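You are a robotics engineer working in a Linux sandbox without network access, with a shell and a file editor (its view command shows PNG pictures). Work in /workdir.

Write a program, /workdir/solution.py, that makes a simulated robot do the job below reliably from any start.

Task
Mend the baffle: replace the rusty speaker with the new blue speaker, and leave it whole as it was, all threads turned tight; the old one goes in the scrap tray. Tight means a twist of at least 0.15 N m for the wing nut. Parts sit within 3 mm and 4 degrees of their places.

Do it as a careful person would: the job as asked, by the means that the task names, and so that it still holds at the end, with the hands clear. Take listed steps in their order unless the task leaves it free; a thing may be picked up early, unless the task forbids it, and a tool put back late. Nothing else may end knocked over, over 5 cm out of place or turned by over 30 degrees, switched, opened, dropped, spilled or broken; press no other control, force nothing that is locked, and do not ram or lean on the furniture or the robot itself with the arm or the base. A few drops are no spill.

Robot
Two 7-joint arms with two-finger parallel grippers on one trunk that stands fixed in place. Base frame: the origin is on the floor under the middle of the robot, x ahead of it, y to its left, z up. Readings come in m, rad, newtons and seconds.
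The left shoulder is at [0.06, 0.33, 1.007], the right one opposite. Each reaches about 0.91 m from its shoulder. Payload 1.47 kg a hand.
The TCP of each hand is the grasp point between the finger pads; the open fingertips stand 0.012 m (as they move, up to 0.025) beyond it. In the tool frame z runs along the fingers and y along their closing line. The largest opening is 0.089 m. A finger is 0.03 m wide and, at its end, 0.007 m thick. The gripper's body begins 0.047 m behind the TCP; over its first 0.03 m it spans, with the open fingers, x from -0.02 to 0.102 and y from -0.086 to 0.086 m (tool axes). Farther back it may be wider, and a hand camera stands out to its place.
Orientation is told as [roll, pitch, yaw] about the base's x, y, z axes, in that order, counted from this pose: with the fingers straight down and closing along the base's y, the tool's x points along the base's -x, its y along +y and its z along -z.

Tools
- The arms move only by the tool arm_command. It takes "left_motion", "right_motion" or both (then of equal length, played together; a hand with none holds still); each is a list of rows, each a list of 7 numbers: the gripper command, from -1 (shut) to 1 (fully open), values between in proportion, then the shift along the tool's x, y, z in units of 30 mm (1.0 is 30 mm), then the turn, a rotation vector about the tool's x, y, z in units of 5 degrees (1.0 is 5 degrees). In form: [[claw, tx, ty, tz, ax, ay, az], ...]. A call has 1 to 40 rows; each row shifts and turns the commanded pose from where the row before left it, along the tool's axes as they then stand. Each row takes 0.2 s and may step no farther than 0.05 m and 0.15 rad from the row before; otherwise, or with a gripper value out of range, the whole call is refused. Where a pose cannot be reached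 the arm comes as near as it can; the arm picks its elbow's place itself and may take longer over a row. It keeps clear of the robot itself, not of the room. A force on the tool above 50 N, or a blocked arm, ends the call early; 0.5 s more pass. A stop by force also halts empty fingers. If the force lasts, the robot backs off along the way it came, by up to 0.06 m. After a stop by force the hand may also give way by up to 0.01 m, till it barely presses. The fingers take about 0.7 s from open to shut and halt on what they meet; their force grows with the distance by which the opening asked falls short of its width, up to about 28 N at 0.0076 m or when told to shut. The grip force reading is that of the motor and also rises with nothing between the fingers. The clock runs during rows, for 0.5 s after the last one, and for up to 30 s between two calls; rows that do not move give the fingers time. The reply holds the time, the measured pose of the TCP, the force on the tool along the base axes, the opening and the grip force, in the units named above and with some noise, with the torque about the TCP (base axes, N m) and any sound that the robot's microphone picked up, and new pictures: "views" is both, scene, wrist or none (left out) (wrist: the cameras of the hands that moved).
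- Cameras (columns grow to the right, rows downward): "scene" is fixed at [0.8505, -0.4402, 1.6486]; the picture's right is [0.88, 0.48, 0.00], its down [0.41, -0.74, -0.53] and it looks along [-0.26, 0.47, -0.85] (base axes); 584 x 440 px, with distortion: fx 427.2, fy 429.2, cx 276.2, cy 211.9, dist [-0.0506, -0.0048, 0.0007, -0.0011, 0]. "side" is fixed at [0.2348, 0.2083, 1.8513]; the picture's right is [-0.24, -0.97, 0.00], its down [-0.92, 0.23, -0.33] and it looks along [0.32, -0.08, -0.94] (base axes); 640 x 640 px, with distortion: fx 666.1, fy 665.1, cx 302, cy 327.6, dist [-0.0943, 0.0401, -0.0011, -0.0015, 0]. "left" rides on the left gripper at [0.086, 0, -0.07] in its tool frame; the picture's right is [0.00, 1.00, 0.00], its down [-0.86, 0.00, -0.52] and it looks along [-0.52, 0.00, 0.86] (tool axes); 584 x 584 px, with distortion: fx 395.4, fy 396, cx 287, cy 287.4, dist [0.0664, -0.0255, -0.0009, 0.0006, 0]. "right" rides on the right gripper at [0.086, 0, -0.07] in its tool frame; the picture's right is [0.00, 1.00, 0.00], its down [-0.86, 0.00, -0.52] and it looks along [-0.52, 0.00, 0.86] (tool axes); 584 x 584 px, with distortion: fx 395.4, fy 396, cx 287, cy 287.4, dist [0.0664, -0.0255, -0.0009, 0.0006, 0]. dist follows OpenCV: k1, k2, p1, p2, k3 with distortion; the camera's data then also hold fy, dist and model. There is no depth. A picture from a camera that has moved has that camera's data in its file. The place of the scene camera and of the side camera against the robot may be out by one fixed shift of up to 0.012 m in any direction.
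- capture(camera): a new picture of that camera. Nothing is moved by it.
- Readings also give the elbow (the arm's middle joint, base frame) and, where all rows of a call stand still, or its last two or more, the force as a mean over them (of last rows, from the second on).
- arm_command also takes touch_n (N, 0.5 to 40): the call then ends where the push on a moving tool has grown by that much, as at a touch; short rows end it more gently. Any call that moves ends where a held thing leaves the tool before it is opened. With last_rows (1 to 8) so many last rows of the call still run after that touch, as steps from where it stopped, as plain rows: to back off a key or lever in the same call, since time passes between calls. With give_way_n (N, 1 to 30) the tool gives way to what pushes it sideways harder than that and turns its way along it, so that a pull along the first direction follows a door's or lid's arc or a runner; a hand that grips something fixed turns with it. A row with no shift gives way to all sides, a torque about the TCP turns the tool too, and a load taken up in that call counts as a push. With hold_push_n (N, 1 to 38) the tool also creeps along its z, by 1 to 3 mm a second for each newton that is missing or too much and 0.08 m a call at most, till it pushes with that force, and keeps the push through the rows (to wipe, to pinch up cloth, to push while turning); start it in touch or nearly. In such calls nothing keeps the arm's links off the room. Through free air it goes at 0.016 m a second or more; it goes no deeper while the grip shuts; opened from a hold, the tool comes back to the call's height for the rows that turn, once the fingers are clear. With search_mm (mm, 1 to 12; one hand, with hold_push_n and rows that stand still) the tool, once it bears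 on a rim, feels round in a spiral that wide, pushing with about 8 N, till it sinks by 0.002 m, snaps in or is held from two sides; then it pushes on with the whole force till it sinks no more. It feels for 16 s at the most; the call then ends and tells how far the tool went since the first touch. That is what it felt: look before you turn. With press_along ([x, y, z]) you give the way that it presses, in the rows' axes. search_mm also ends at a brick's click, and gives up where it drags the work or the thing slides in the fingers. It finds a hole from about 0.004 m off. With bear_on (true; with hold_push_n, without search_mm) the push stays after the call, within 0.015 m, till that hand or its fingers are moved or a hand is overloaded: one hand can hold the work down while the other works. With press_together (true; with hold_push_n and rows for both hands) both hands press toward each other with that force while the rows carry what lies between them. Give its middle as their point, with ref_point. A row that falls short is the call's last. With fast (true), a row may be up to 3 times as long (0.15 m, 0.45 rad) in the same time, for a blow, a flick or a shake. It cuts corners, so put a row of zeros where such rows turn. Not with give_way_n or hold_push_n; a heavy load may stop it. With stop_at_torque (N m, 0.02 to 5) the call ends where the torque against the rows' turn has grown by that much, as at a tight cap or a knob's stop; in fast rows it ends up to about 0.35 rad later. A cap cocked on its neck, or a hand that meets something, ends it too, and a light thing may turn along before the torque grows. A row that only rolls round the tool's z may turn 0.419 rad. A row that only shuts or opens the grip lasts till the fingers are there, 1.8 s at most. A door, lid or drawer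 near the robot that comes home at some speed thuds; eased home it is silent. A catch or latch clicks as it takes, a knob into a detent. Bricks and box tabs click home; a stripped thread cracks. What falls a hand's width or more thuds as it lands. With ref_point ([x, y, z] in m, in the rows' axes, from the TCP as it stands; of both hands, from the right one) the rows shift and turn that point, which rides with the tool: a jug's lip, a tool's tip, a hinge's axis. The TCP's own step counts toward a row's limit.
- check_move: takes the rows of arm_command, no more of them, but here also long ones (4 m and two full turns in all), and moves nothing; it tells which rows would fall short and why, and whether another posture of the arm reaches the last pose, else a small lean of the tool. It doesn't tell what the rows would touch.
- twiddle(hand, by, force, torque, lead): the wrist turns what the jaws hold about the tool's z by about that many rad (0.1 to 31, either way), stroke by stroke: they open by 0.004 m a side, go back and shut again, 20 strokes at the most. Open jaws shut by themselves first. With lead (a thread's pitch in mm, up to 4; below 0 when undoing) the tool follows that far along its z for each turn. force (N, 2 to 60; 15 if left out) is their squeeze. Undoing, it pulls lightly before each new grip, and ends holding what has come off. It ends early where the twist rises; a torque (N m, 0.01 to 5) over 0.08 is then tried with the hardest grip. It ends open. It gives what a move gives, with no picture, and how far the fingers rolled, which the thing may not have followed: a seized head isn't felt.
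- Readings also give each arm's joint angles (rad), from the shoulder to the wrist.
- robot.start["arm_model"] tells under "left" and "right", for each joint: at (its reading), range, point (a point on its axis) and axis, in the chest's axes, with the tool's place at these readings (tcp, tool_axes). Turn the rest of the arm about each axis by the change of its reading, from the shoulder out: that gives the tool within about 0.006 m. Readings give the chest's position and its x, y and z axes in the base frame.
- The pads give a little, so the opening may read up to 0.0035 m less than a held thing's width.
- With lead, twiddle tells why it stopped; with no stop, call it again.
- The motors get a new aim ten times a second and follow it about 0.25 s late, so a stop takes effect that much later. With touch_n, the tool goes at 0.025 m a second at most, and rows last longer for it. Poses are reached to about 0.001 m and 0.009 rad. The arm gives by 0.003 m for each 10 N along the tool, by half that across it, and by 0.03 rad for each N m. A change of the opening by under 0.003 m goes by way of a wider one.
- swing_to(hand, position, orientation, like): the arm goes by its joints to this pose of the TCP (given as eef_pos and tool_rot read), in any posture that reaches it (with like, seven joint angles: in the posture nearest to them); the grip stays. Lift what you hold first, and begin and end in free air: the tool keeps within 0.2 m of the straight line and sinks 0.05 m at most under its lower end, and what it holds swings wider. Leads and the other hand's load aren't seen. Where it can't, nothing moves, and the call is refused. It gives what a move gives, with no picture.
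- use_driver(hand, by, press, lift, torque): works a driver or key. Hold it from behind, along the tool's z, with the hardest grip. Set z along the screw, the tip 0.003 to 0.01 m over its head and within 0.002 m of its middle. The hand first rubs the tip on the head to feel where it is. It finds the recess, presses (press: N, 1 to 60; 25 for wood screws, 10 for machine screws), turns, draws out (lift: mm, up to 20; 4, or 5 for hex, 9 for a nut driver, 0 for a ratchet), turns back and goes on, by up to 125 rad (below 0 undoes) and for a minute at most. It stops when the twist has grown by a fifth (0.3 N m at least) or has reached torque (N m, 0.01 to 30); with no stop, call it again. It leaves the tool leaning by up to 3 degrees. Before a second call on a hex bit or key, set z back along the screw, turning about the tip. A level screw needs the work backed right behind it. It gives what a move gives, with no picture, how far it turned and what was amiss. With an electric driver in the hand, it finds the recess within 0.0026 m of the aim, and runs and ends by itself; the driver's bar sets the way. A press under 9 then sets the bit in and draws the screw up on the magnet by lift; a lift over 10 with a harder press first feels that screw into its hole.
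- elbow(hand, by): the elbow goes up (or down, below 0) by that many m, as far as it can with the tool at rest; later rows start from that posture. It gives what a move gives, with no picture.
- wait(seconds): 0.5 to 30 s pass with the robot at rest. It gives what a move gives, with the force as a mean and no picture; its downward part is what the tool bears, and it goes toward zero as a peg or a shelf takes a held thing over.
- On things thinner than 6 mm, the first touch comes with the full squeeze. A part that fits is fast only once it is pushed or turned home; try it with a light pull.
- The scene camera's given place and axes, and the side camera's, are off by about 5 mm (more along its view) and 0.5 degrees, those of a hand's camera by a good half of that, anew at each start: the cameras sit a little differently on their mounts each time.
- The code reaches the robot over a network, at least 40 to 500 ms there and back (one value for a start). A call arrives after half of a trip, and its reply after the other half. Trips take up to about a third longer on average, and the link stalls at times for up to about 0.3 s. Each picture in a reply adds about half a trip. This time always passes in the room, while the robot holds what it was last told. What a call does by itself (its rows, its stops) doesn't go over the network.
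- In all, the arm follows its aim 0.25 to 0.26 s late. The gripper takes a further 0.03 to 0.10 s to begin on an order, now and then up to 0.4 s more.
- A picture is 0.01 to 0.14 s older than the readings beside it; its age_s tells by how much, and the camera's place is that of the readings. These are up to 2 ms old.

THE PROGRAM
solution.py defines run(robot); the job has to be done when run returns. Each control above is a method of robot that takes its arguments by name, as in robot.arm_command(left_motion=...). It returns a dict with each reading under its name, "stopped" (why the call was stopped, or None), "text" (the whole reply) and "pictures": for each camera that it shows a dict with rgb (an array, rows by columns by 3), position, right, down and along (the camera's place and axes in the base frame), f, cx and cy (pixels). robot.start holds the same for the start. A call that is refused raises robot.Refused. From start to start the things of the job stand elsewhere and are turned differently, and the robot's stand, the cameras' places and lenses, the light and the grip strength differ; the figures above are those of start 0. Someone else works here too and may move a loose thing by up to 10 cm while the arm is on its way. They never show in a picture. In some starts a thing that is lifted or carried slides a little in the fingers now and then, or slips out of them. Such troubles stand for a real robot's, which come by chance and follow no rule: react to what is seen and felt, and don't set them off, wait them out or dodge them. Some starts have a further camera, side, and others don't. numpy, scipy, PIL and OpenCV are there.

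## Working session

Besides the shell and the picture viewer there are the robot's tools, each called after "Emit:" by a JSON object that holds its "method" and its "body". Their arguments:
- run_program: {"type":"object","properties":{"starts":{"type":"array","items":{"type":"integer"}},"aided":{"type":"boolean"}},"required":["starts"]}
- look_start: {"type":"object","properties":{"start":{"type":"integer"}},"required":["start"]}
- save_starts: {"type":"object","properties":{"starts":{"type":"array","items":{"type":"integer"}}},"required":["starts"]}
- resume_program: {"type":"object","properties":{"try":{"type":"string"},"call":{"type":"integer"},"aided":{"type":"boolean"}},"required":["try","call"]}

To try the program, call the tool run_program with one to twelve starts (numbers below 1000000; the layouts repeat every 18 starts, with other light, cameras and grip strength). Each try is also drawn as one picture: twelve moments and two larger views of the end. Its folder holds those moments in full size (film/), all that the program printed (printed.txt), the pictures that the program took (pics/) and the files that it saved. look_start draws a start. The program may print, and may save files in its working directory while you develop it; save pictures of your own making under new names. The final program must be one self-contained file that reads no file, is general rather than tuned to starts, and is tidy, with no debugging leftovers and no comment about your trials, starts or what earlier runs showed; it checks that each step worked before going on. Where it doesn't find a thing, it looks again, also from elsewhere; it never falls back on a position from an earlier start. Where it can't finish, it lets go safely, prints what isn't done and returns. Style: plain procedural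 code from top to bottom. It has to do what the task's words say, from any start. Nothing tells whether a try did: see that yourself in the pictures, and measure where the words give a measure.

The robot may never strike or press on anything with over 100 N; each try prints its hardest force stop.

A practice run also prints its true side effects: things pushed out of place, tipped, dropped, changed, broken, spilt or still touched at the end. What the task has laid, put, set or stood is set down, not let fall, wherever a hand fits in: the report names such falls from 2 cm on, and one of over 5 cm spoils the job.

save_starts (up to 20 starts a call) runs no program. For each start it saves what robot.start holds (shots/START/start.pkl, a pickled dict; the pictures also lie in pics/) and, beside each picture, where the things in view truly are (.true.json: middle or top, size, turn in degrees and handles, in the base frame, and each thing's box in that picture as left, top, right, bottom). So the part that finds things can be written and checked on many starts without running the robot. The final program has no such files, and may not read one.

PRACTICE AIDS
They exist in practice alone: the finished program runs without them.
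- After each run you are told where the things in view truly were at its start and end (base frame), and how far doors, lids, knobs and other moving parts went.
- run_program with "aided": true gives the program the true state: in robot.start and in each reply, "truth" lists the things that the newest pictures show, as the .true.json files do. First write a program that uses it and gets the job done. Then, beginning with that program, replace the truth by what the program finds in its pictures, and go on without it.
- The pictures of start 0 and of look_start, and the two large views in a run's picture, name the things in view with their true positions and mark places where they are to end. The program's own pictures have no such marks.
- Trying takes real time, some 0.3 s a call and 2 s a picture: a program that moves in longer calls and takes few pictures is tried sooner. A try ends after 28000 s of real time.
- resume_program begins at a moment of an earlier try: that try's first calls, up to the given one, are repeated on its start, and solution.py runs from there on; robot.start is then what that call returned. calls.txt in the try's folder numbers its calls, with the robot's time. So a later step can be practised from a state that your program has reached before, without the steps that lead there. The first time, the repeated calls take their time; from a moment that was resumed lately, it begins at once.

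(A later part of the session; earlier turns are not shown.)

View /workdir/pics/m_scene0.png

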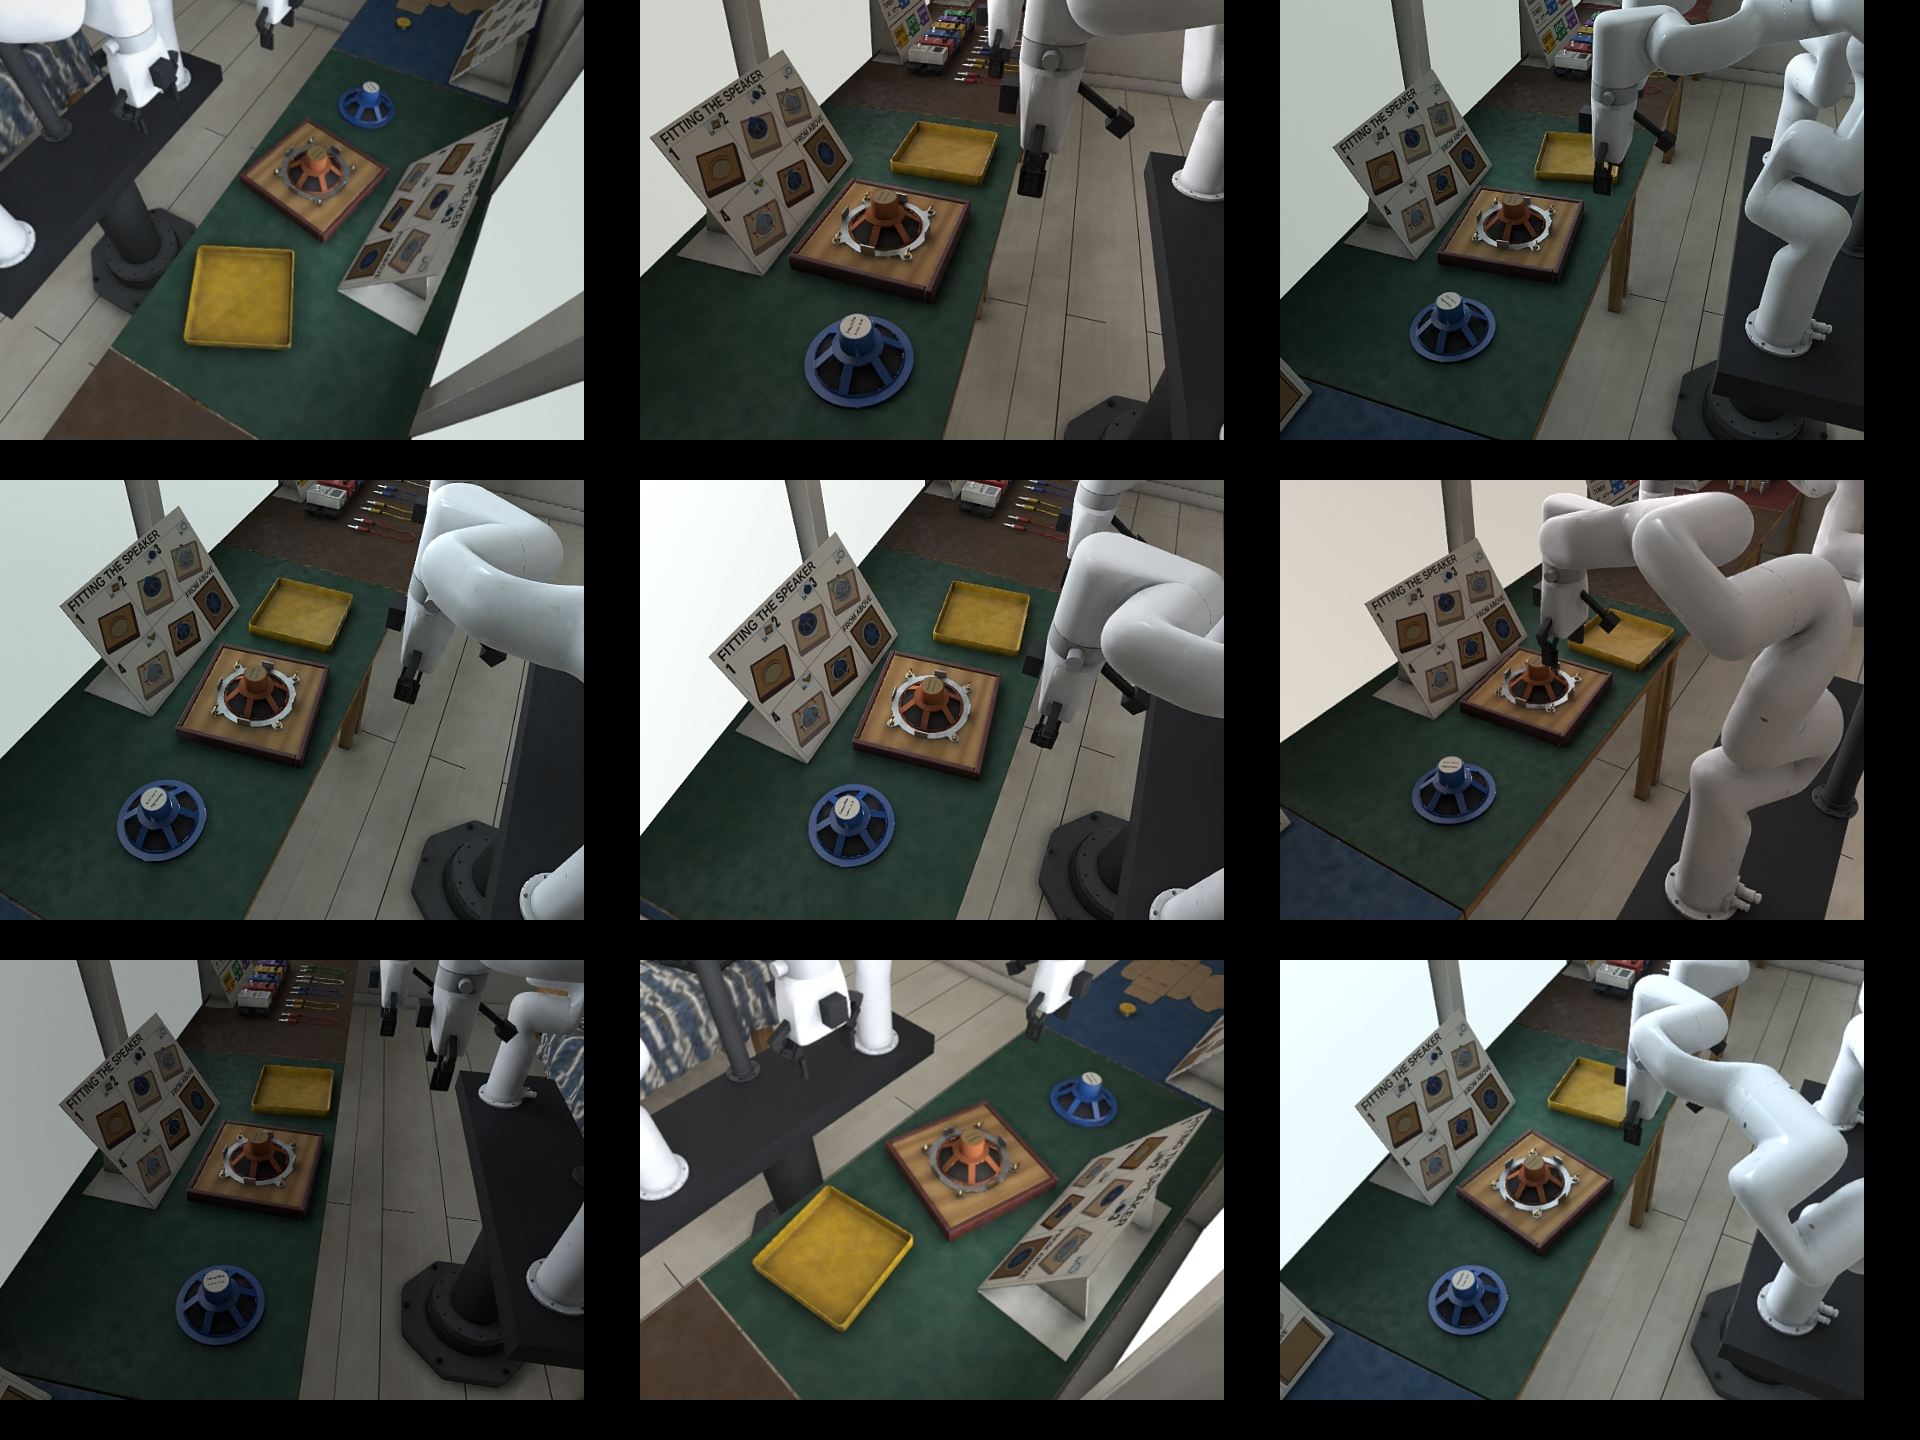

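View /workdir/pics/m_side0.png

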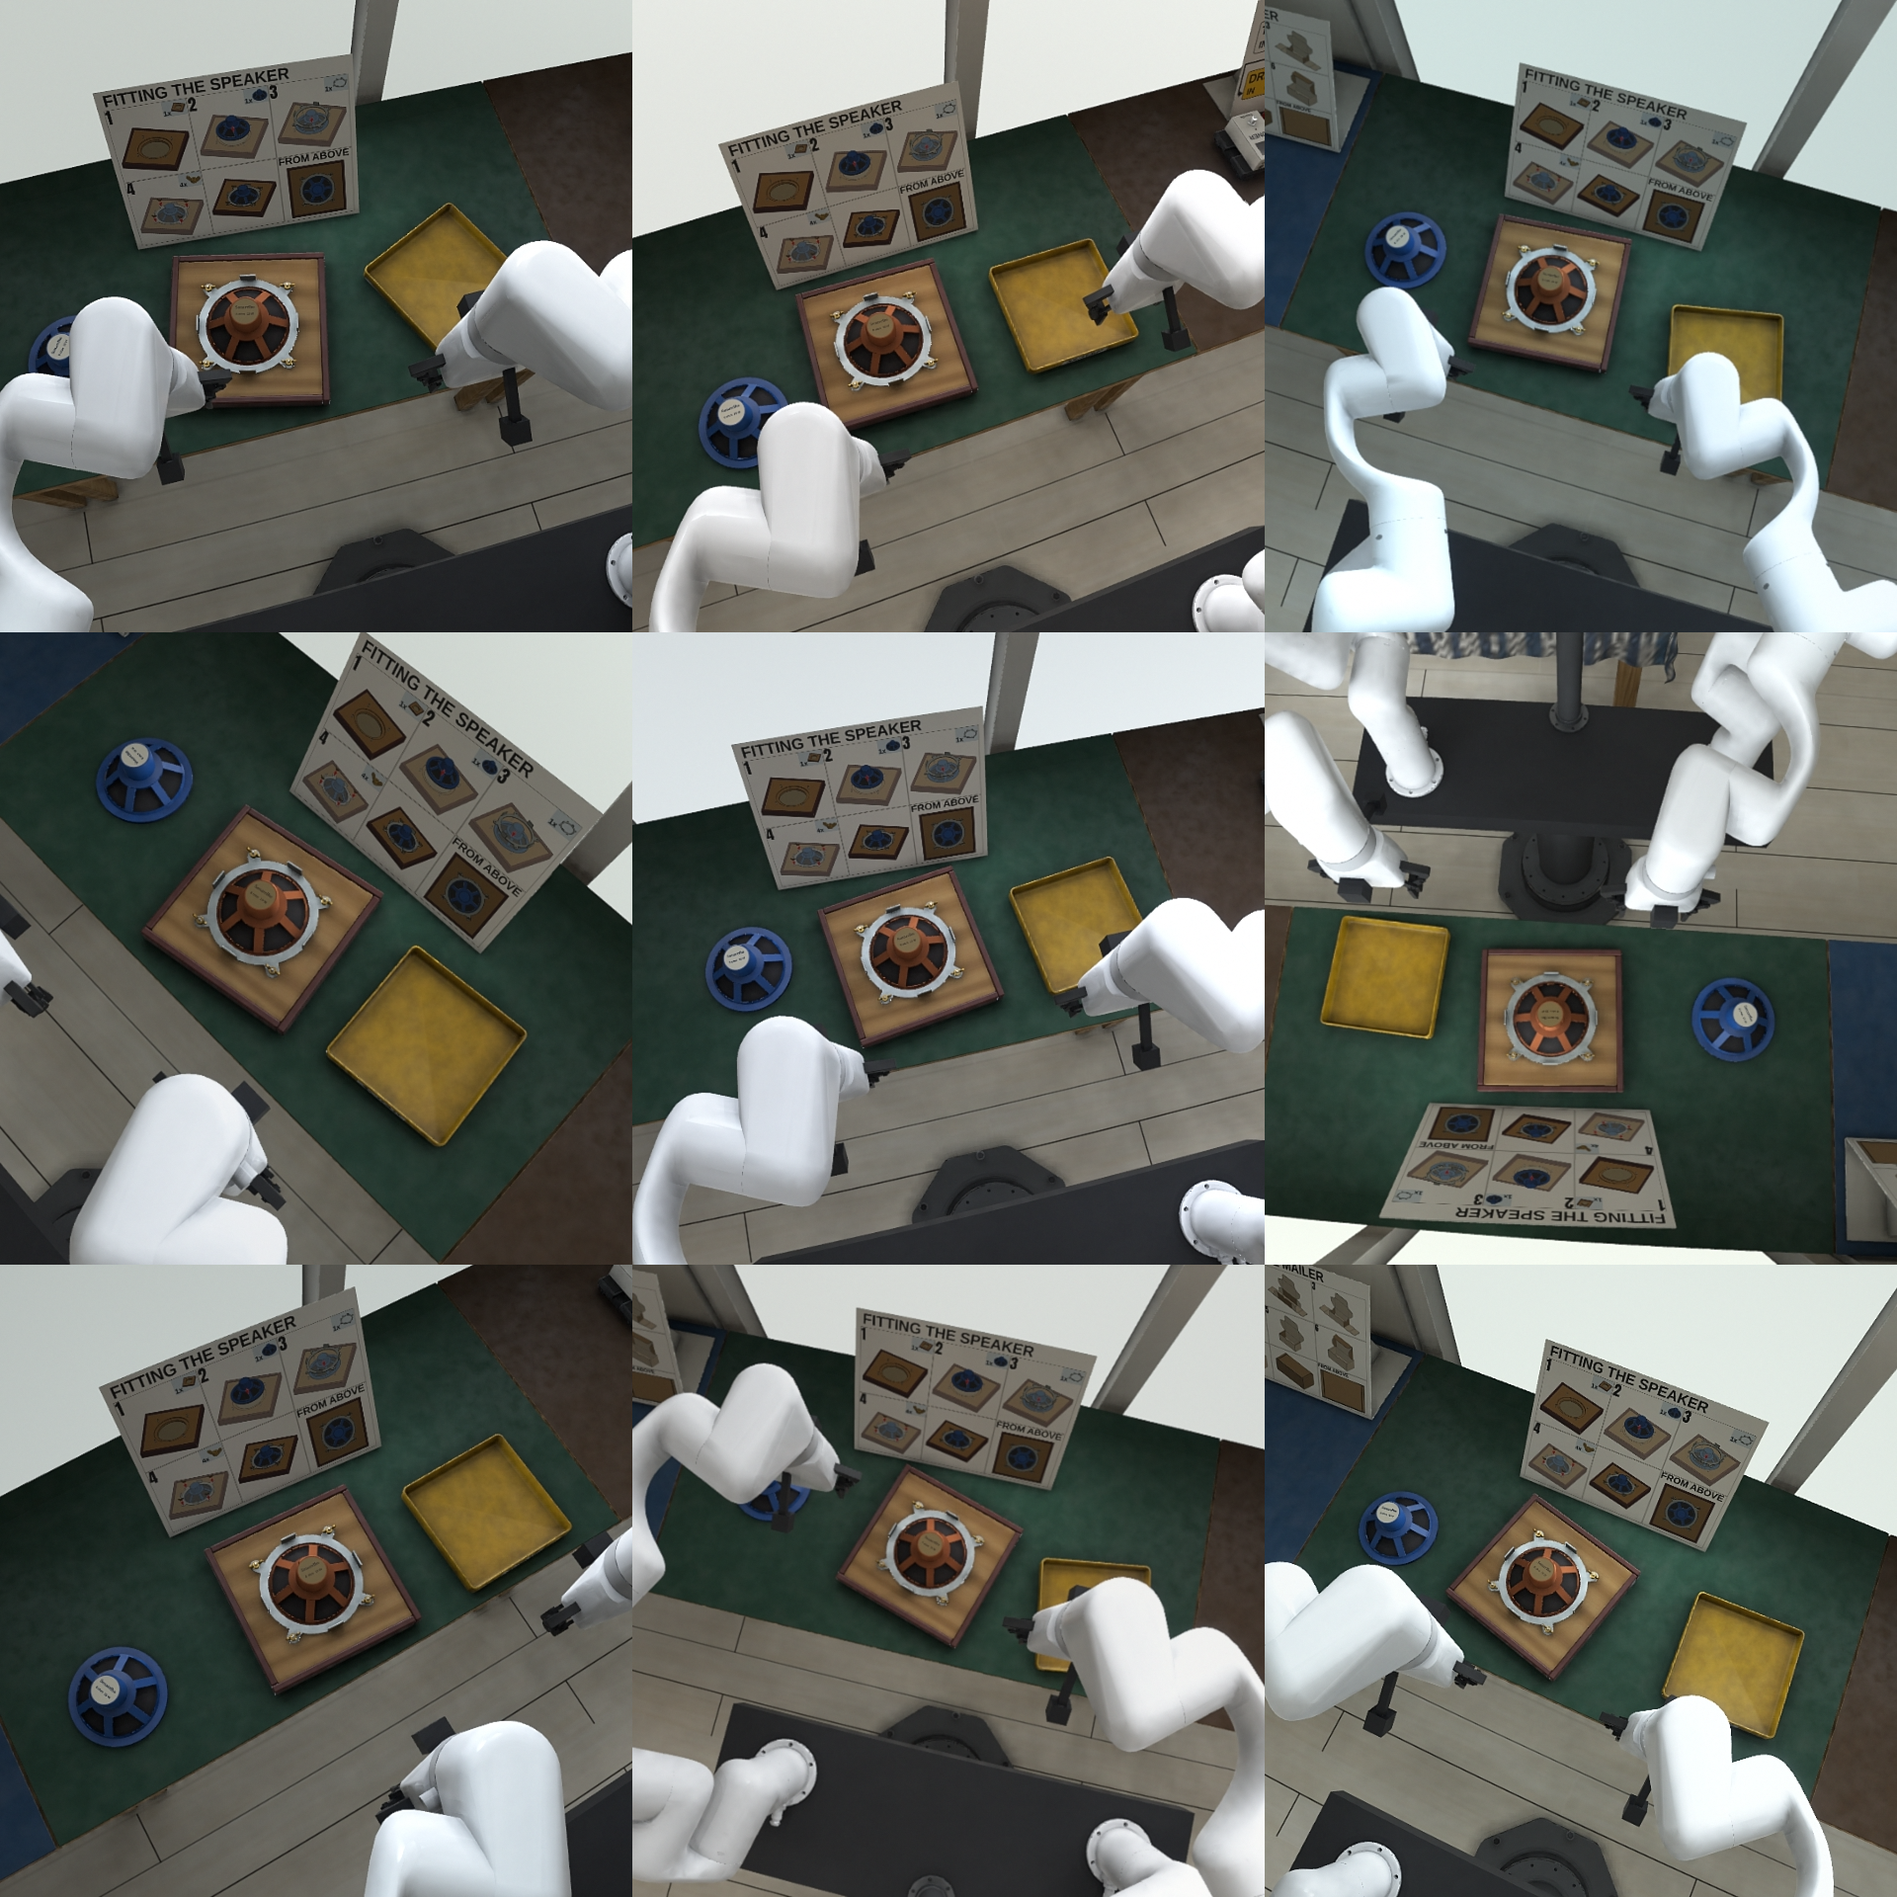

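View /workdir/pics/m_left0.png

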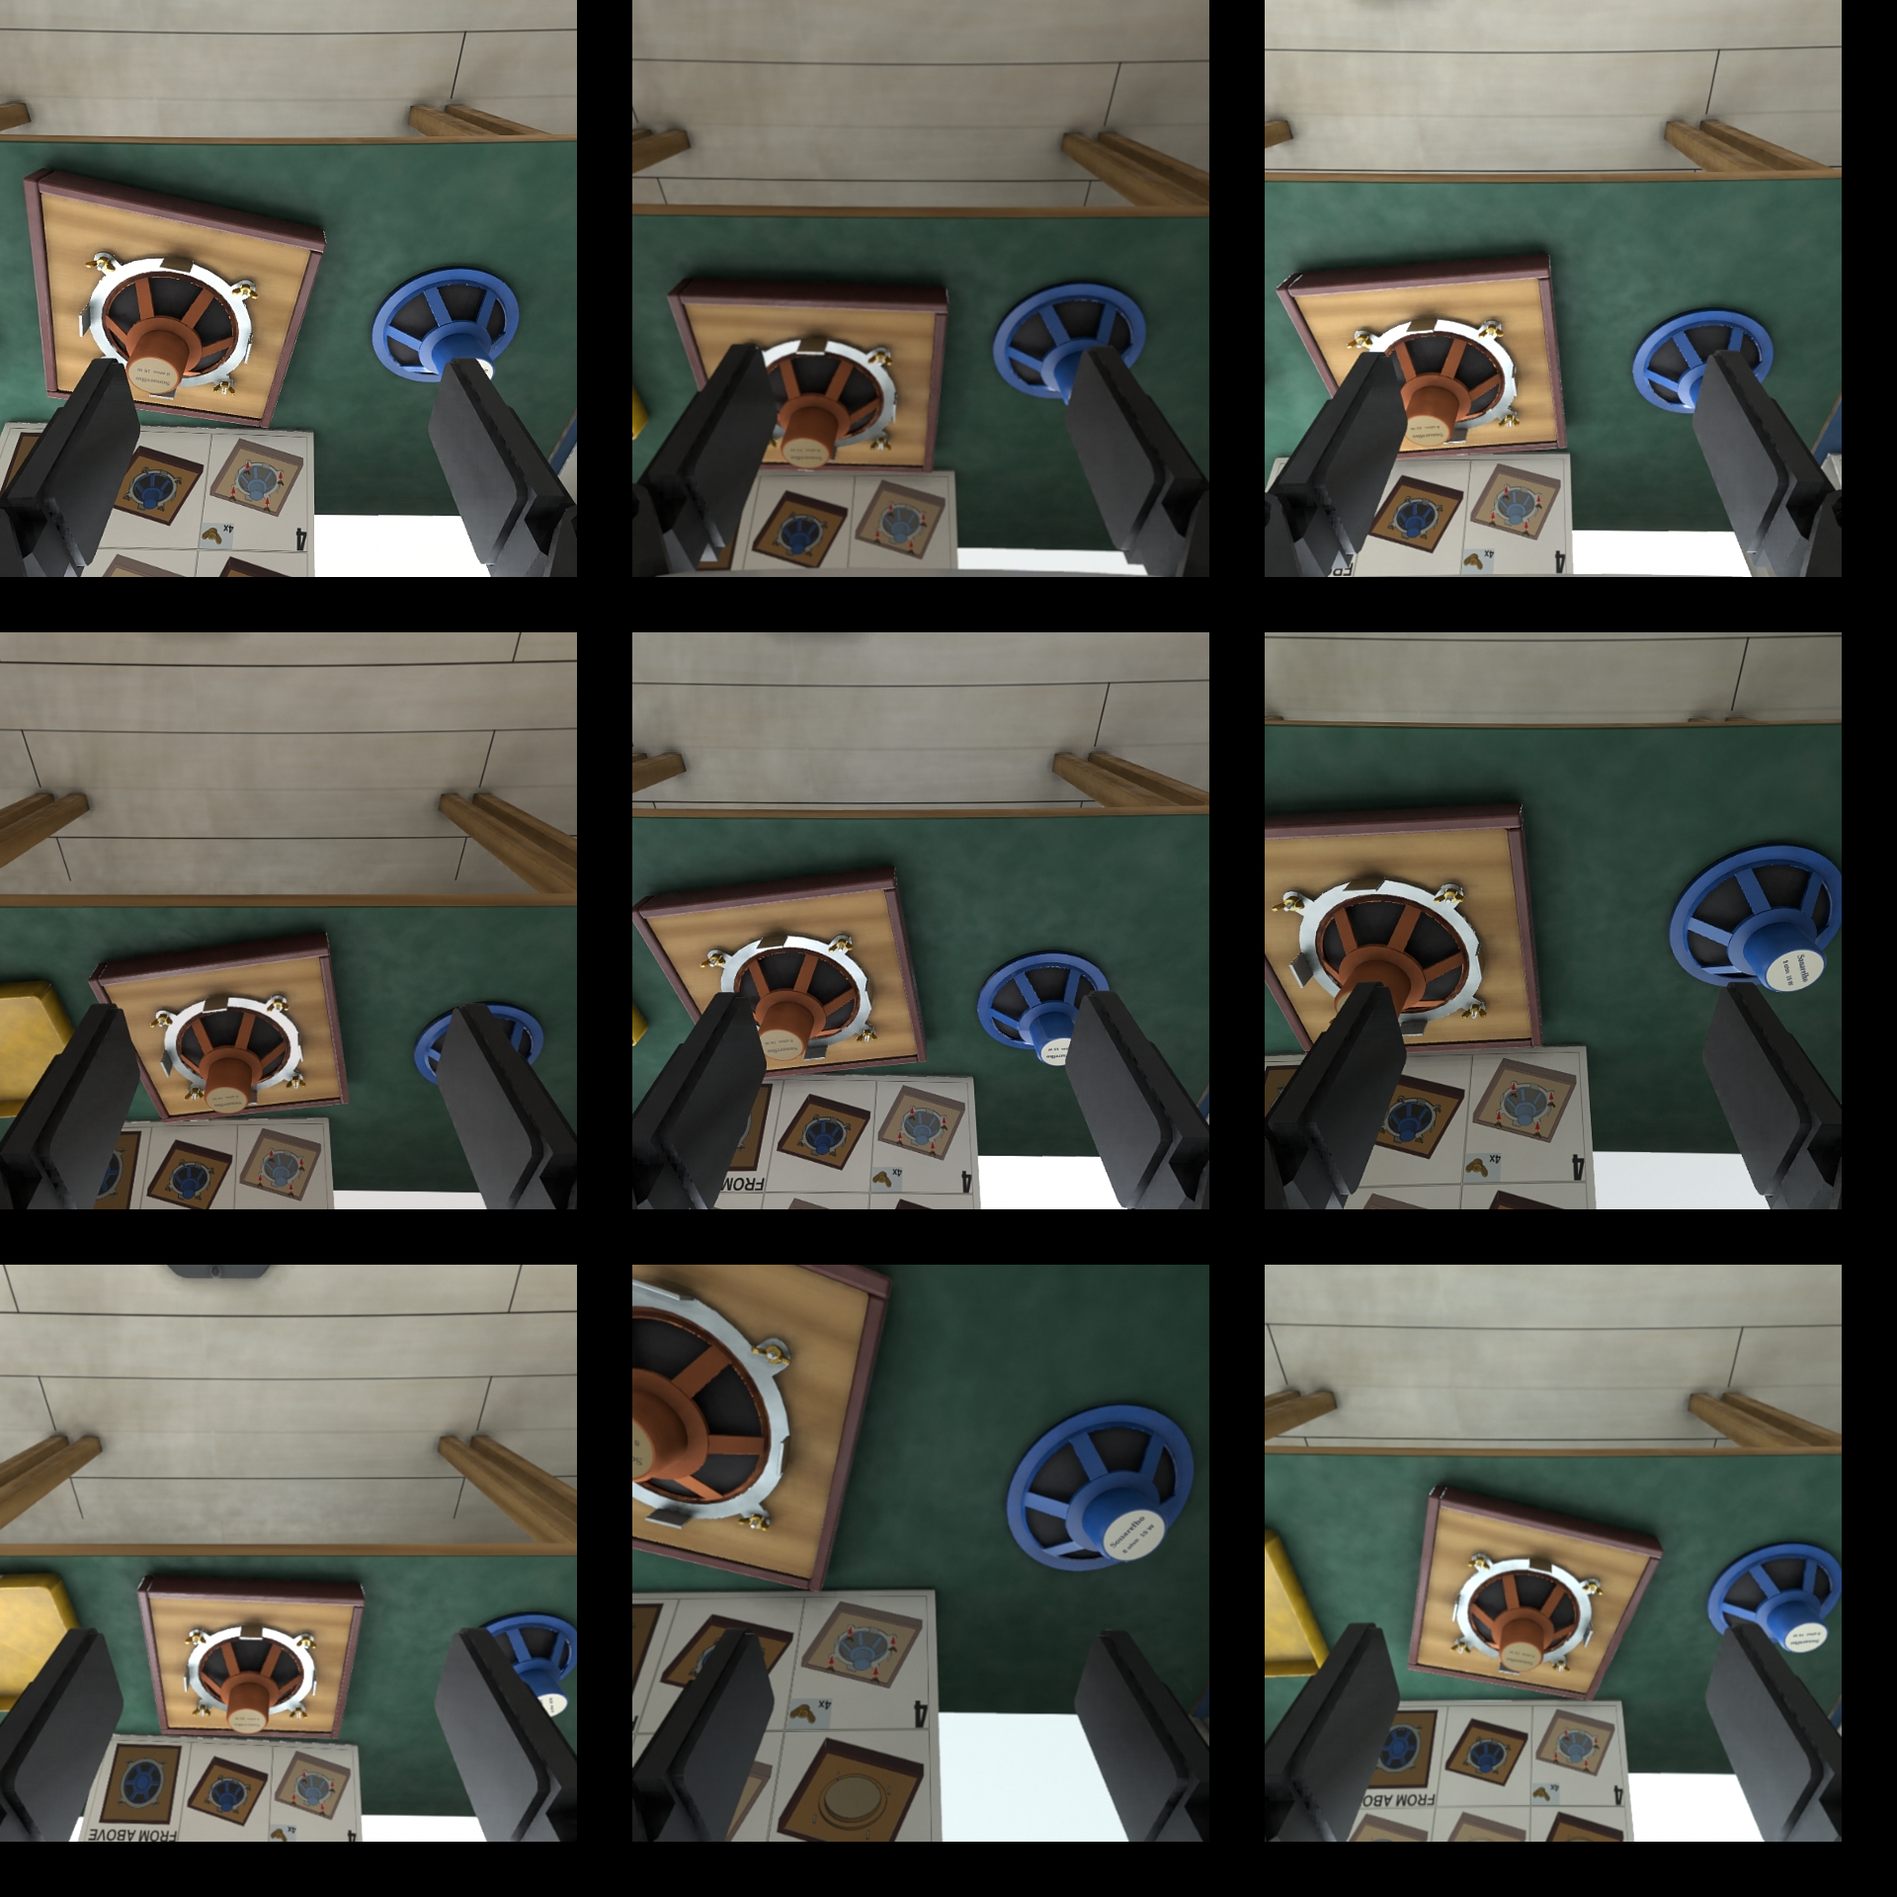

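```bash
cd /workdir; cat > lib0.py <<'E'
import numpy as np, cv2, pickle
from scipy.spatial.transform import Rotation as Rot
R0=np.diag([-1.,1.,-1.])
def rot(rpy): return Rot.from_euler('xyz',rpy).as_matrix()@R0
def rpy_of(R): return Rot.from_matrix(R@R0).as_euler('xyz')
def down(yaw,pitch=0.): return rot([0,pitch,yaw])
class S: pass
st=S(); st.n=0; st.grip={'left':1.,'right':1.}
def pose(h): return np.array(st.r[h+'_eef_pos']),rot(st.r[h+'_tool_rot'])
def rows_to(p0,R0_,p1,R1,g,step=0.03,ang=0.12):
    rv=Rot.from_matrix(R0_.T@R1).as_rotvec()
    n=int(max(1,np.ceil(np.linalg.norm(p1-p0)/step),np.ceil(np.linalg.norm(rv)/ang)))
    rows=[];R=R0_.copy();dR=Rot.from_rotvec(rv/n).as_matrix()
    for i in range(n):
        rows.append([g,*(R.T@(p1-p0)/n/0.03),*(rv/n/np.radians(5))]);R=R@dR
    return [[float(v) for v in r] for r in rows]
def note(r,tag=''):
    st.r=r
    print('---',tag); print(r['text'])
    return r
def brief(r,h,tag=''):
    st.r=r
    extra=[l for l in r['text'].split('\n') if not l.startswith(('left_','right_','chest','time'))]
    print(tag,'t',r['time'],'p',r[h+'_eef_pos'],'rot',r[h+'_tool_rot'],'F',r[h+'_wrist_force'],'T',r[h+'_ft_torque'],'op',r[h+'_opening'],'gf',r[h+'_grasp_force'],'j',r[h+'_joint angles'],'|',r['stopped'],extra)
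    return r
def move(h,p,R,g=None,step=0.03,tag='',hold=0,**kw):
    if g is None:g=st.grip[h]
    st.grip[h]=g
    p0,Rc=pose(h)
    rows=rows_to(p0,Rc,np.array(p,float),R,g,step)+[[g,0,0,0,0,0,0]]*hold
    while rows:
        r=st.robot.arm_command(**{h+'_motion':rows[:40]},**kw);rows=rows[40:]
        brief(r,h,tag+' ->%s'%np.round(p,4))
        if r['stopped']:break
    return r
def grip(h,g,n=1,tag='grip',**kw):
    st.grip[h]=g
    return brief(st.robot.arm_command(**{h+'_motion':[[g,0,0,0,0,0,0]]*n},**kw),h,tag)
def gcmd(w): return float(np.clip(2*w/0.089-1,-1,1))
def snap(cam,name):
    r=st.robot.capture(camera=cam)
    p=r['pictures'][cam]
    pickle.dump({'pic':p,'r':{k:v for k,v in r.items() if k!='pictures'},'last':{k:v for k,v in st.r.items() if k!='pictures'}},open(f'{name}.pkl','wb'))
    cv2.imwrite(f'{name}.png',p['rgb'][...,::-1])
    return r
def init(robot):
    st.robot=robot;st.r=robot.start
def truth(name,r=None):
    out=[]
    t=(r or st.robot.start)['truth']
    return t
E
cat > body.py <<'E'
def run(robot):
    init(robot)
    print(robot.start['truth'])
    c=np.array([0.621,0.197]); yaw=np.radians(-13)
    move('right',[0.4,-0.3,1.05],down(0))
    move('left',[c[0]-0.0,c[1],1.0],down(0,0.3),tag='over')
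    r=snap('left','a0'); print(r['text'], r.keys())
    move('left',[c[0]+0.0,c[1],0.9],down(0,0.3),tag='over')
    snap('left','a1')
    n=np.array([0.569,0.28])
    move('left',[n[0],n[1],0.86],down(-0.9),tag='nut')
    snap('left','a2')
    move('left',[n[0],n[1],0.82],down(-0.9),tag='nut')
    snap('left','a3')
    move('left',[n[0]+0.02,n[1]-0.03,0.88],down(-0.9),tag='nut')
    move('left',[n[0]-0.03,n[1]+0.02,0.88],down(-0.9,-0.6),tag='nut')
    move('left',[n[0]-0.02,n[1]+0.025,0.81],down(-0.9,-0.9),tag='nut')
    snap('left','a4')
    move('left',[n[0]-0.03,n[1]+0.02,0.92],down(-0.9,-0.6),tag='nut')
    move('left',[0.68,0.2,0.98],down(0,-0.5),tag='leaf')
    snap('left','a5')
    move('left',[0.6,0.5,0.95],down(0,0),tag='blue')
    move('left',[0.645,0.507,0.87],down(0,0),tag='blue')
    snap('left','a6')
    snap('scene','a7')
E
cat lib0.py body.py > solution.py
```

```text
(no output)
```

Emit:
{"method": "run_program", "body": {"starts": [0], "aided": true}}

```text
start 0: the program ran to its end; ended at 25 s after 20 calls; force stops 0; side effects: none; picture: runs/002_start0/film.png
truly, at the start (base frame, m): baffle board middle [0.621, 0.197, 0.764], turned -103.0 degrees; blue speaker middle [0.645, 0.507, 0.78], turned -34.0 degrees; clamp ring middle [0.621, 0.197, 0.783], turned -103.0 degrees; wing nut middle [0.674, 0.114, 0.782], turned -103.0 degrees; wing nut middle [0.704, 0.249, 0.782], turned -103.0 degrees; wing nut middle [0.569, 0.28, 0.782], turned -103.0 degrees; wing nut middle [0.538, 0.145, 0.782], turned -103.0 degrees; rusty speaker middle [0.621, 0.197, 0.804], turned -103.0 degrees; scrap top [0.625, -0.173, 0.744], turned -64.0 degrees; scrap tray middle [0.625, -0.173, 0.755], turned -64.0 degrees
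truly, at the end (base frame, m): baffle board middle [0.621, 0.197, 0.764], turned -103.0 degrees; blue speaker middle [0.645, 0.507, 0.78], turned -34.0 degrees; clamp ring middle [0.621, 0.197, 0.783], turned -103.0 degrees; wing nut middle [0.674, 0.114, 0.782], turned -103.0 degrees; wing nut middle [0.704, 0.249, 0.782], turned -103.0 degrees; wing nut middle [0.569, 0.28, 0.782], turned -103.0 degrees; wing nut middle [0.538, 0.145, 0.782], turned -103.0 degrees; rusty speaker middle [0.621, 0.197, 0.804], turned -103.0 degrees; scrap top [0.625, -0.173, 0.744], turned -64.0 degrees; scrap tray middle [0.625, -0.173, 0.755], turned -64.0 degrees; leaflet middle [0.91, 0.146, 0.873], turned -94.0 degrees
  0.88 ] t 13.7 p [0.5718, 0.2732, 0.861] rot [-0.005, 0.021, -0.832] F [-0.1, -0.5, -0.5] T [-0.03, 0.0, -0.01] op 0.0888 gf 0.1 j [-0.944, 1.677, 1.902, 1.878, -1.567, 1.939, -3.058] | None ['left hand out of reach, approached as far as the arm can: row 1 (row 1: joint 7 at its end (1 is at the shoulder); short by 0.017 m and 0.035 rad)', "left joints allow a turn about the tool's z of: [0.0, -6.109]"]
nut ->[0.539 0.3   0.88 ] t 14.5 p [0.5679, 0.2761, 0.8612] rot [-0.004, -0.031, -0.834] F [-0.2, -0.2, 0.0] T [-0.05, 0.01, 0.0] op 0.0888 gf 0.0 j [-0.972, 1.775, 1.958, 1.939, -1.634, 1.972, -3.063] | None ['left hand out of reach, approached as far as the arm can: row 1 (row 1: joint 7 at its end (1 is at the shoulder); short by 0.004 m and 0.052 rad)', "left joints allow a turn about the tool's z of: [0.0, -6.109]"]
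nut ->[0.549 0.305 0.81 ] t 15.3 p [0.5664, 0.2781, 0.8579] rot [-0.007, -0.084, -0.82] F [0.3, 0.5, 0.1] T [-0.04, -0.03, -0.01] op 0.0888 gf 0.1 j [-1.038, 1.768, 1.923, 1.988, -1.616, 1.887, -3.056] | None ['left hand out of reach, approached as far as the arm can: row 1 (row 1: joint 7 at its end (1 is at the shoulder); short by 0.003 m and 0.052 rad)', "left joints allow a turn about the tool's z of: [0.0, -6.109]"]
nut ->[0.539 0.3   0.92 ] t 16.3 p [0.5655, 0.2785, 0.8597] rot [-0.009, -0.098, -0.826] F [0.0, 0.5, -0.5] T [0.02, 0.04, -0.03] op 0.0888 gf 0.2 j [-1.072, 1.709, 1.885, 1.998, -1.569, 1.817, -3.063] | None ['left hand out of reach, approached as far as the arm can: row 1 (row 1: joint 7 at its end (1 is at the shoulder); short by 0.012 m and 0.087 rad)', "left joints allow a turn about the tool's z of: [0.0, -6.109]"]
leaf ->[0.68 0.2  0.98] t 19.3 p [0.6794, 0.2012, 0.9778] rot [0.0, -0.503, 0.0] F [0.6, -0.1, 0.2] T [0.02, -0.01, 0.0] op 0.0888 gf 0.0 j [-0.784, 1.524, 1.958, 1.808, -1.861, 1.663, -2.183] | None ["left joints allow a turn about the tool's z of: [0.873, -5.411]"]
blue ->[0.6  0.5  0.95] t 23.0 p [0.5996, 0.4993, 0.9518] rot [0.002, -0.003, -0.003] F [-0.3, 0.3, 0.1] T [0.0, 0.02, -0.01] op 0.0888 gf 0.0 j [-1.159, 1.539, 2.046, 1.555, -1.546, 2.042, -2.737] | None ["left joints allow a turn about the tool's z of: [0.175, -5.76]"]
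blue ->[0.645 0.507 0.87 ] t 24.4 p [0.6463, 0.5065, 0.8716] rot [-0.002, 0.005, 0.005] F [0.3, 0.3, -0.2] T [0.02, -0.01, -0.02] op 0.0888 gf 0.1 j [-1.073, 1.618, 1.923, 1.431, -1.669, 1.918, -2.803] | None ["left joints allow a turn about the tool's z of: [0.175, -5.934]"]
```

```bash
cd /workdir; ls runs/002_start0 runs/002_start0/*/; cat runs/002_start0/printed.txt; cat runs/002_start0/calls.txt | cut -c1-200
```

```text
runs/002_start0:
a0.pkl
a0.png
a1.pkl
a1.png
a2.pkl
a2.png
a3.pkl
a3.png
a4.pkl
a4.png
a5.pkl
a5.png
a6.pkl
a6.png
a7.pkl
a7.png
calls.txt
film
film.png
pics
printed.txt
solution.py

runs/002_start0/film/:
00_0s.png
01_6s.png
02_6s.png
03_11s.png
04_11s.png
05_16s.png
06_16s.png
07_23s.png
08_23s.png
09_25s.png
10_25s.png
11_25s.png

runs/002_start0/pics/:
000_left.json
000_left.png
000_right.json
000_right.png
000_scene.json
000_scene.png
000_side.json
000_side.png
004_left.json
004_left.png
006_left.json
006_left.png
008_left.json
008_left.png
011_left.json
011_left.png
015_left.json
015_left.png
019_left.json
019_left.png
023_left.json
023_left.png
024_scene.json
024_scene.png
[{'name': 'baffle board', 'centre': [0.621, 0.197, 0.764], 'size': [0.274, 0.274, 0.049], 'yaw': -103.0, 'tilt': 0, 'foot_top_z': [0.74, 0.789]}, {'name': 'blue speaker', 'centre': [0.645, 0.507, 0.78], 'size': [0.165, 0.165, 0.081], 'yaw': -34.0, 'tilt': 0, 'foot_top_z': [0.74, 0.821], 'handles': [[0.645, 0.507, 0.804]]}, {'name': 'clamp ring', 'centre': [0.621, 0.197, 0.783], 'size': [0.174, 0.174, 0.022], 'yaw': -103.0, 'tilt': 0, 'foot_top_z': [0.772, 0.794]}, {'name': 'wing nut', 'centre': [0.674, 0.114, 0.782], 'size': [0.026, 0.012, 0.014], 'yaw': -103.0, 'tilt': 0, 'foot_top_z': [0.775, 0.789]}, {'name': 'wing nut', 'centre': [0.704, 0.249, 0.782], 'size': [0.026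, 0.012, 0.014], 'yaw': -103.0, 'tilt': 0, 'foot_top_z': [0.775, 0.789]}, {'name': 'wing nut', 'centre': [0.569, 0.28, 0.782], 'size': [0.026, 0.012, 0.014], 'yaw': -103.0, 'tilt': 0, 'foot_top_z': [0.775, 0.789]}, {'name': 'wing nut', 'centre': [0.538, 0.145, 0.782], 'size': [0.026, 0.012, 0.014], 'yaw': -103.0, 'tilt': 0, 'foot_top_z': [0.775, 0.789]}, {'name': 'rusty speaker', 'centre': [0.621, 0.197, 0.804], 'size': [0.165, 0.165, 0.081], 'yaw': -103.0, 'tilt': 0, 'foot_top_z': [0.764, 0.845], 'handles': [[0.621, 0.197, 0.828]]}, {'name': 'scrap', 'top': [0.625, -0.173, 0.744], 'size': [0.214, 0.214], 'yaw': -64.0}, {'name': 'scrap tray', 'centre': [0.625, -0.173, 0.755], 'size': [0.22, 0.22, 0.03], 'yaw': -64.0, 'tilt': 0, 'foot_top_z': [0.74, 0.77]}]
 ->[ 0.4  -0.3   1.05] t 2.4 p [0.4027, -0.2995, 1.0505] rot [0.002, 0.0, 0.0] F [-0.1, -0.3, -0.4] T [-0.03, 0.04, 0.01] op 0.0889 gf 0.1 j [0.445, -0.482, -0.284, 2.238, -0.131, 1.37, -2.923] | None ["right joints allow a turn about the tool's z of: [6.283, -0.175]"]
over ->[0.621 0.197 1.   ] t 5.8 p [0.621, 0.1974, 1.0018] rot [-0.002, 0.3, -0.003] F [0.0, 0.2, 0.3] T [0.0, -0.01, 0.01] op 0.0888 gf 0.1 j [0.38, 0.723, -0.349, 0.908, 0.262, 1.84, -3.032] | None ["left joints allow a turn about the tool's z of: [0.0, -6.283]"]
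taken dict_keys(['stopped', 'text', 'taken', 'truth', 'pictures'])
over ->[0.621 0.197 0.9  ] t 7.6 p [0.6207, 0.1969, 0.8991] rot [-0.002, 0.3, -0.003] F [0.9, -0.5, -1.0] T [-0.02, 0.01, 0.0] op 0.0888 gf 0.2 j [0.412, 0.71, -0.319, 1.223, 0.246, 1.539, -3.054] | None ["left joints allow a turn about the tool's z of: [0.0, -6.283]"]
nut ->[0.569 0.28  0.86 ] t 10.8 p [0.5713, 0.2744, 0.8614] rot [-0.005, 0.023, -0.833] F [-0.3, 0.1, 0.1] T [0.02, 0.0, 0.0] op 0.0888 gf 0.1 j [-0.929, 1.723, 1.939, 1.878, -1.604, 1.988, -3.06] | None ['left hand out of reach, approached as far as the arm can: row 8 (row 8: joint 7 at its end (1 is at the shoulder); short by 0.006 m and 0.07 rad)', "left joints allow a turn about the tool's z of: [0.0, -6.109]"]
nut ->[0.569 0.28  0.82 ] t 12.0 p [0.5709, 0.2753, 0.8585] rot [-0.005, 0.023, -0.833] F [0.2, 0.4, 0.5] T [-0.01, -0.03, 0.01] op 0.0888 gf 0.1 j [-0.948, 1.691, 1.906, 1.883, -1.578, 1.948, -3.06] | None ['left hand out of reach, approached as far as the arm can: row 1 (row 1: joint 7 at its end (1 is at the shoulder); short by 0.018 m and 0.035 rad)', "left joints allow a turn about the tool's z of: [0.0, -6.109]"]
nut ->[0.589 0.25  0.88 ] t 13.7 p [0.5718, 0.2732, 0.861] rot [-0.005, 0.021, -0.832] F [-0.1, -0.5, -0.5] T [-0.03, 0.0, -0.01] op 0.0888 gf 0.1 j [-0.944, 1.677, 1.902, 1.878, -1.567, 1.939, -3.058] | None ['left hand out of reach, approached as far as the arm can: row 1 (row 1: joint 7 at its end (1 is at the shoulder); short by 0.017 m and 0.035 rad)', "left joints allow a turn about the tool's z of: [0.0, -6.109]"]
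nut ->[0.539 0.3   0.88 ] t 14.5 p [0.5679, 0.2761, 0.8612] rot [-0.004, -0.031, -0.834] F [-0.2, -0.2, 0.0] T [-0.05, 0.01, 0.0] op 0.0888 gf 0.0 j [-0.972, 1.775, 1.958, 1.939, -1.634, 1.972, -3.063] | None ['left hand out of reach, approached as far as the arm can: row 1 (row 1: joint 7 at its end (1 is at the shoulder); short by 0.004 m and 0.052 rad)', "left joints allow a turn about the tool's z of: [0.0, -6.109]"]
nut ->[0.549 0.305 0.81 ] t 15.3 p [0.5664, 0.2781, 0.8579] rot [-0.007, -0.084, -0.82] F [0.3, 0.5, 0.1] T [-0.04, -0.03, -0.01] op 0.0888 gf 0.1 j [-1.038, 1.768, 1.923, 1.988, -1.616, 1.887, -3.056] | None ['left hand out of reach, approached as far as the arm can: row 1 (row 1: joint 7 at its end (1 is at the shoulder); short by 0.003 m and 0.052 rad)', "left joints allow a turn about the tool's z of: [0.0, -6.109]"]
nut ->[0.539 0.3   0.92 ] t 16.3 p [0.5655, 0.2785, 0.8597] rot [-0.009, -0.098, -0.826] F [0.0, 0.5, -0.5] T [0.02, 0.04, -0.03] op 0.0888 gf 0.2 j [-1.072, 1.709, 1.885, 1.998, -1.569, 1.817, -3.063] | None ['left hand out of reach, approached as far as the arm can: row 1 (row 1: joint 7 at its end (1 is at the shoulder); short by 0.012 m and 0.087 rad)', "left joints allow a turn about the tool's z of: [0.0, -6.109]"]
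leaf ->[0.68 0.2  0.98] t 19.3 p [0.6794, 0.2012, 0.9778] rot [0.0, -0.503, 0.0] F [0.6, -0.1, 0.2] T [0.02, -0.01, 0.0] op 0.0888 gf 0.0 j [-0.784, 1.524, 1.958, 1.808, -1.861, 1.663, -2.183] | None ["left joints allow a turn about the tool's z of: [0.873, -5.411]"]
blue ->[0.6  0.5  0.95] t 23.0 p [0.5996, 0.4993, 0.9518] rot [0.002, -0.003, -0.003] F [-0.3, 0.3, 0.1] T [0.0, 0.02, -0.01] op 0.0888 gf 0.0 j [-1.159, 1.539, 2.046, 1.555, -1.546, 2.042, -2.737] | None ["left joints allow a turn about the tool's z of: [0.175, -5.76]"]
blue ->[0.645 0.507 0.87 ] t 24.4 p [0.6463, 0.5065, 0.8716] rot [-0.002, 0.005, 0.005] F [0.3, 0.3, -0.2] T [0.02, -0.01, -0.02] op 0.0888 gf 0.1 j [-1.073, 1.618, 1.923, 1.431, -1.669, 1.918, -2.803] | None ["left joints allow a turn about the tool's z of: [0.175, -5.934]"]
1 2.4 s arm_command
2 5.8 s arm_command
3 5.9 s capture
4 7.6 s arm_command
5 7.7 s capture
6 10.8 s arm_command
7 10.9 s capture
8 12.0 s arm_command
9 12.1 s capture
10 13.7 s arm_command
11 14.5 s arm_command
12 15.3 s arm_command
13 15.4 s capture
14 16.3 s arm_command
15 19.3 s arm_command
16 19.4 s capture
17 23.0 s arm_command
18 24.4 s arm_command
19 24.5 s capture
20 24.7 s capture
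```

```bash
cd /workdir; cat > mont.py <<'E'
import sys,cv2,numpy as np
out=sys.argv[1];cols=int(sys.argv[2]);sc=float(sys.argv[3])
ims=[cv2.imread(f) for f in sys.argv[4:]]
ims=[cv2.resize(i,None,fx=sc,fy=sc,interpolation=cv2.INTER_CUBIC if sc>1 else cv2.INTER_AREA) for i in ims]
h=max(i.shape[0] for i in ims);w=max(i.shape[1] for i in ims)
W=np.zeros((h*((len(ims)+cols-1)//cols),w*cols,3),np.uint8)
for k,i in enumerate(ims):
    i=i.copy();cv2.putText(i,sys.argv[4+k].split('/')[-1][:-4],(3,14),0,0.5,(0,255,255),1)
    W[h*(k//cols):h*(k//cols)+i.shape[0],w*(k%cols):w*(k%cols)+i.shape[1]]=i
cv2.imwrite(out,W)
E
R=runs/002_start0; python3 mont.py pics/t.png 2 1.5 $R/a1.png $R/a2.png $R/a5.png $R/a6.png
```

```text
(no output)
```

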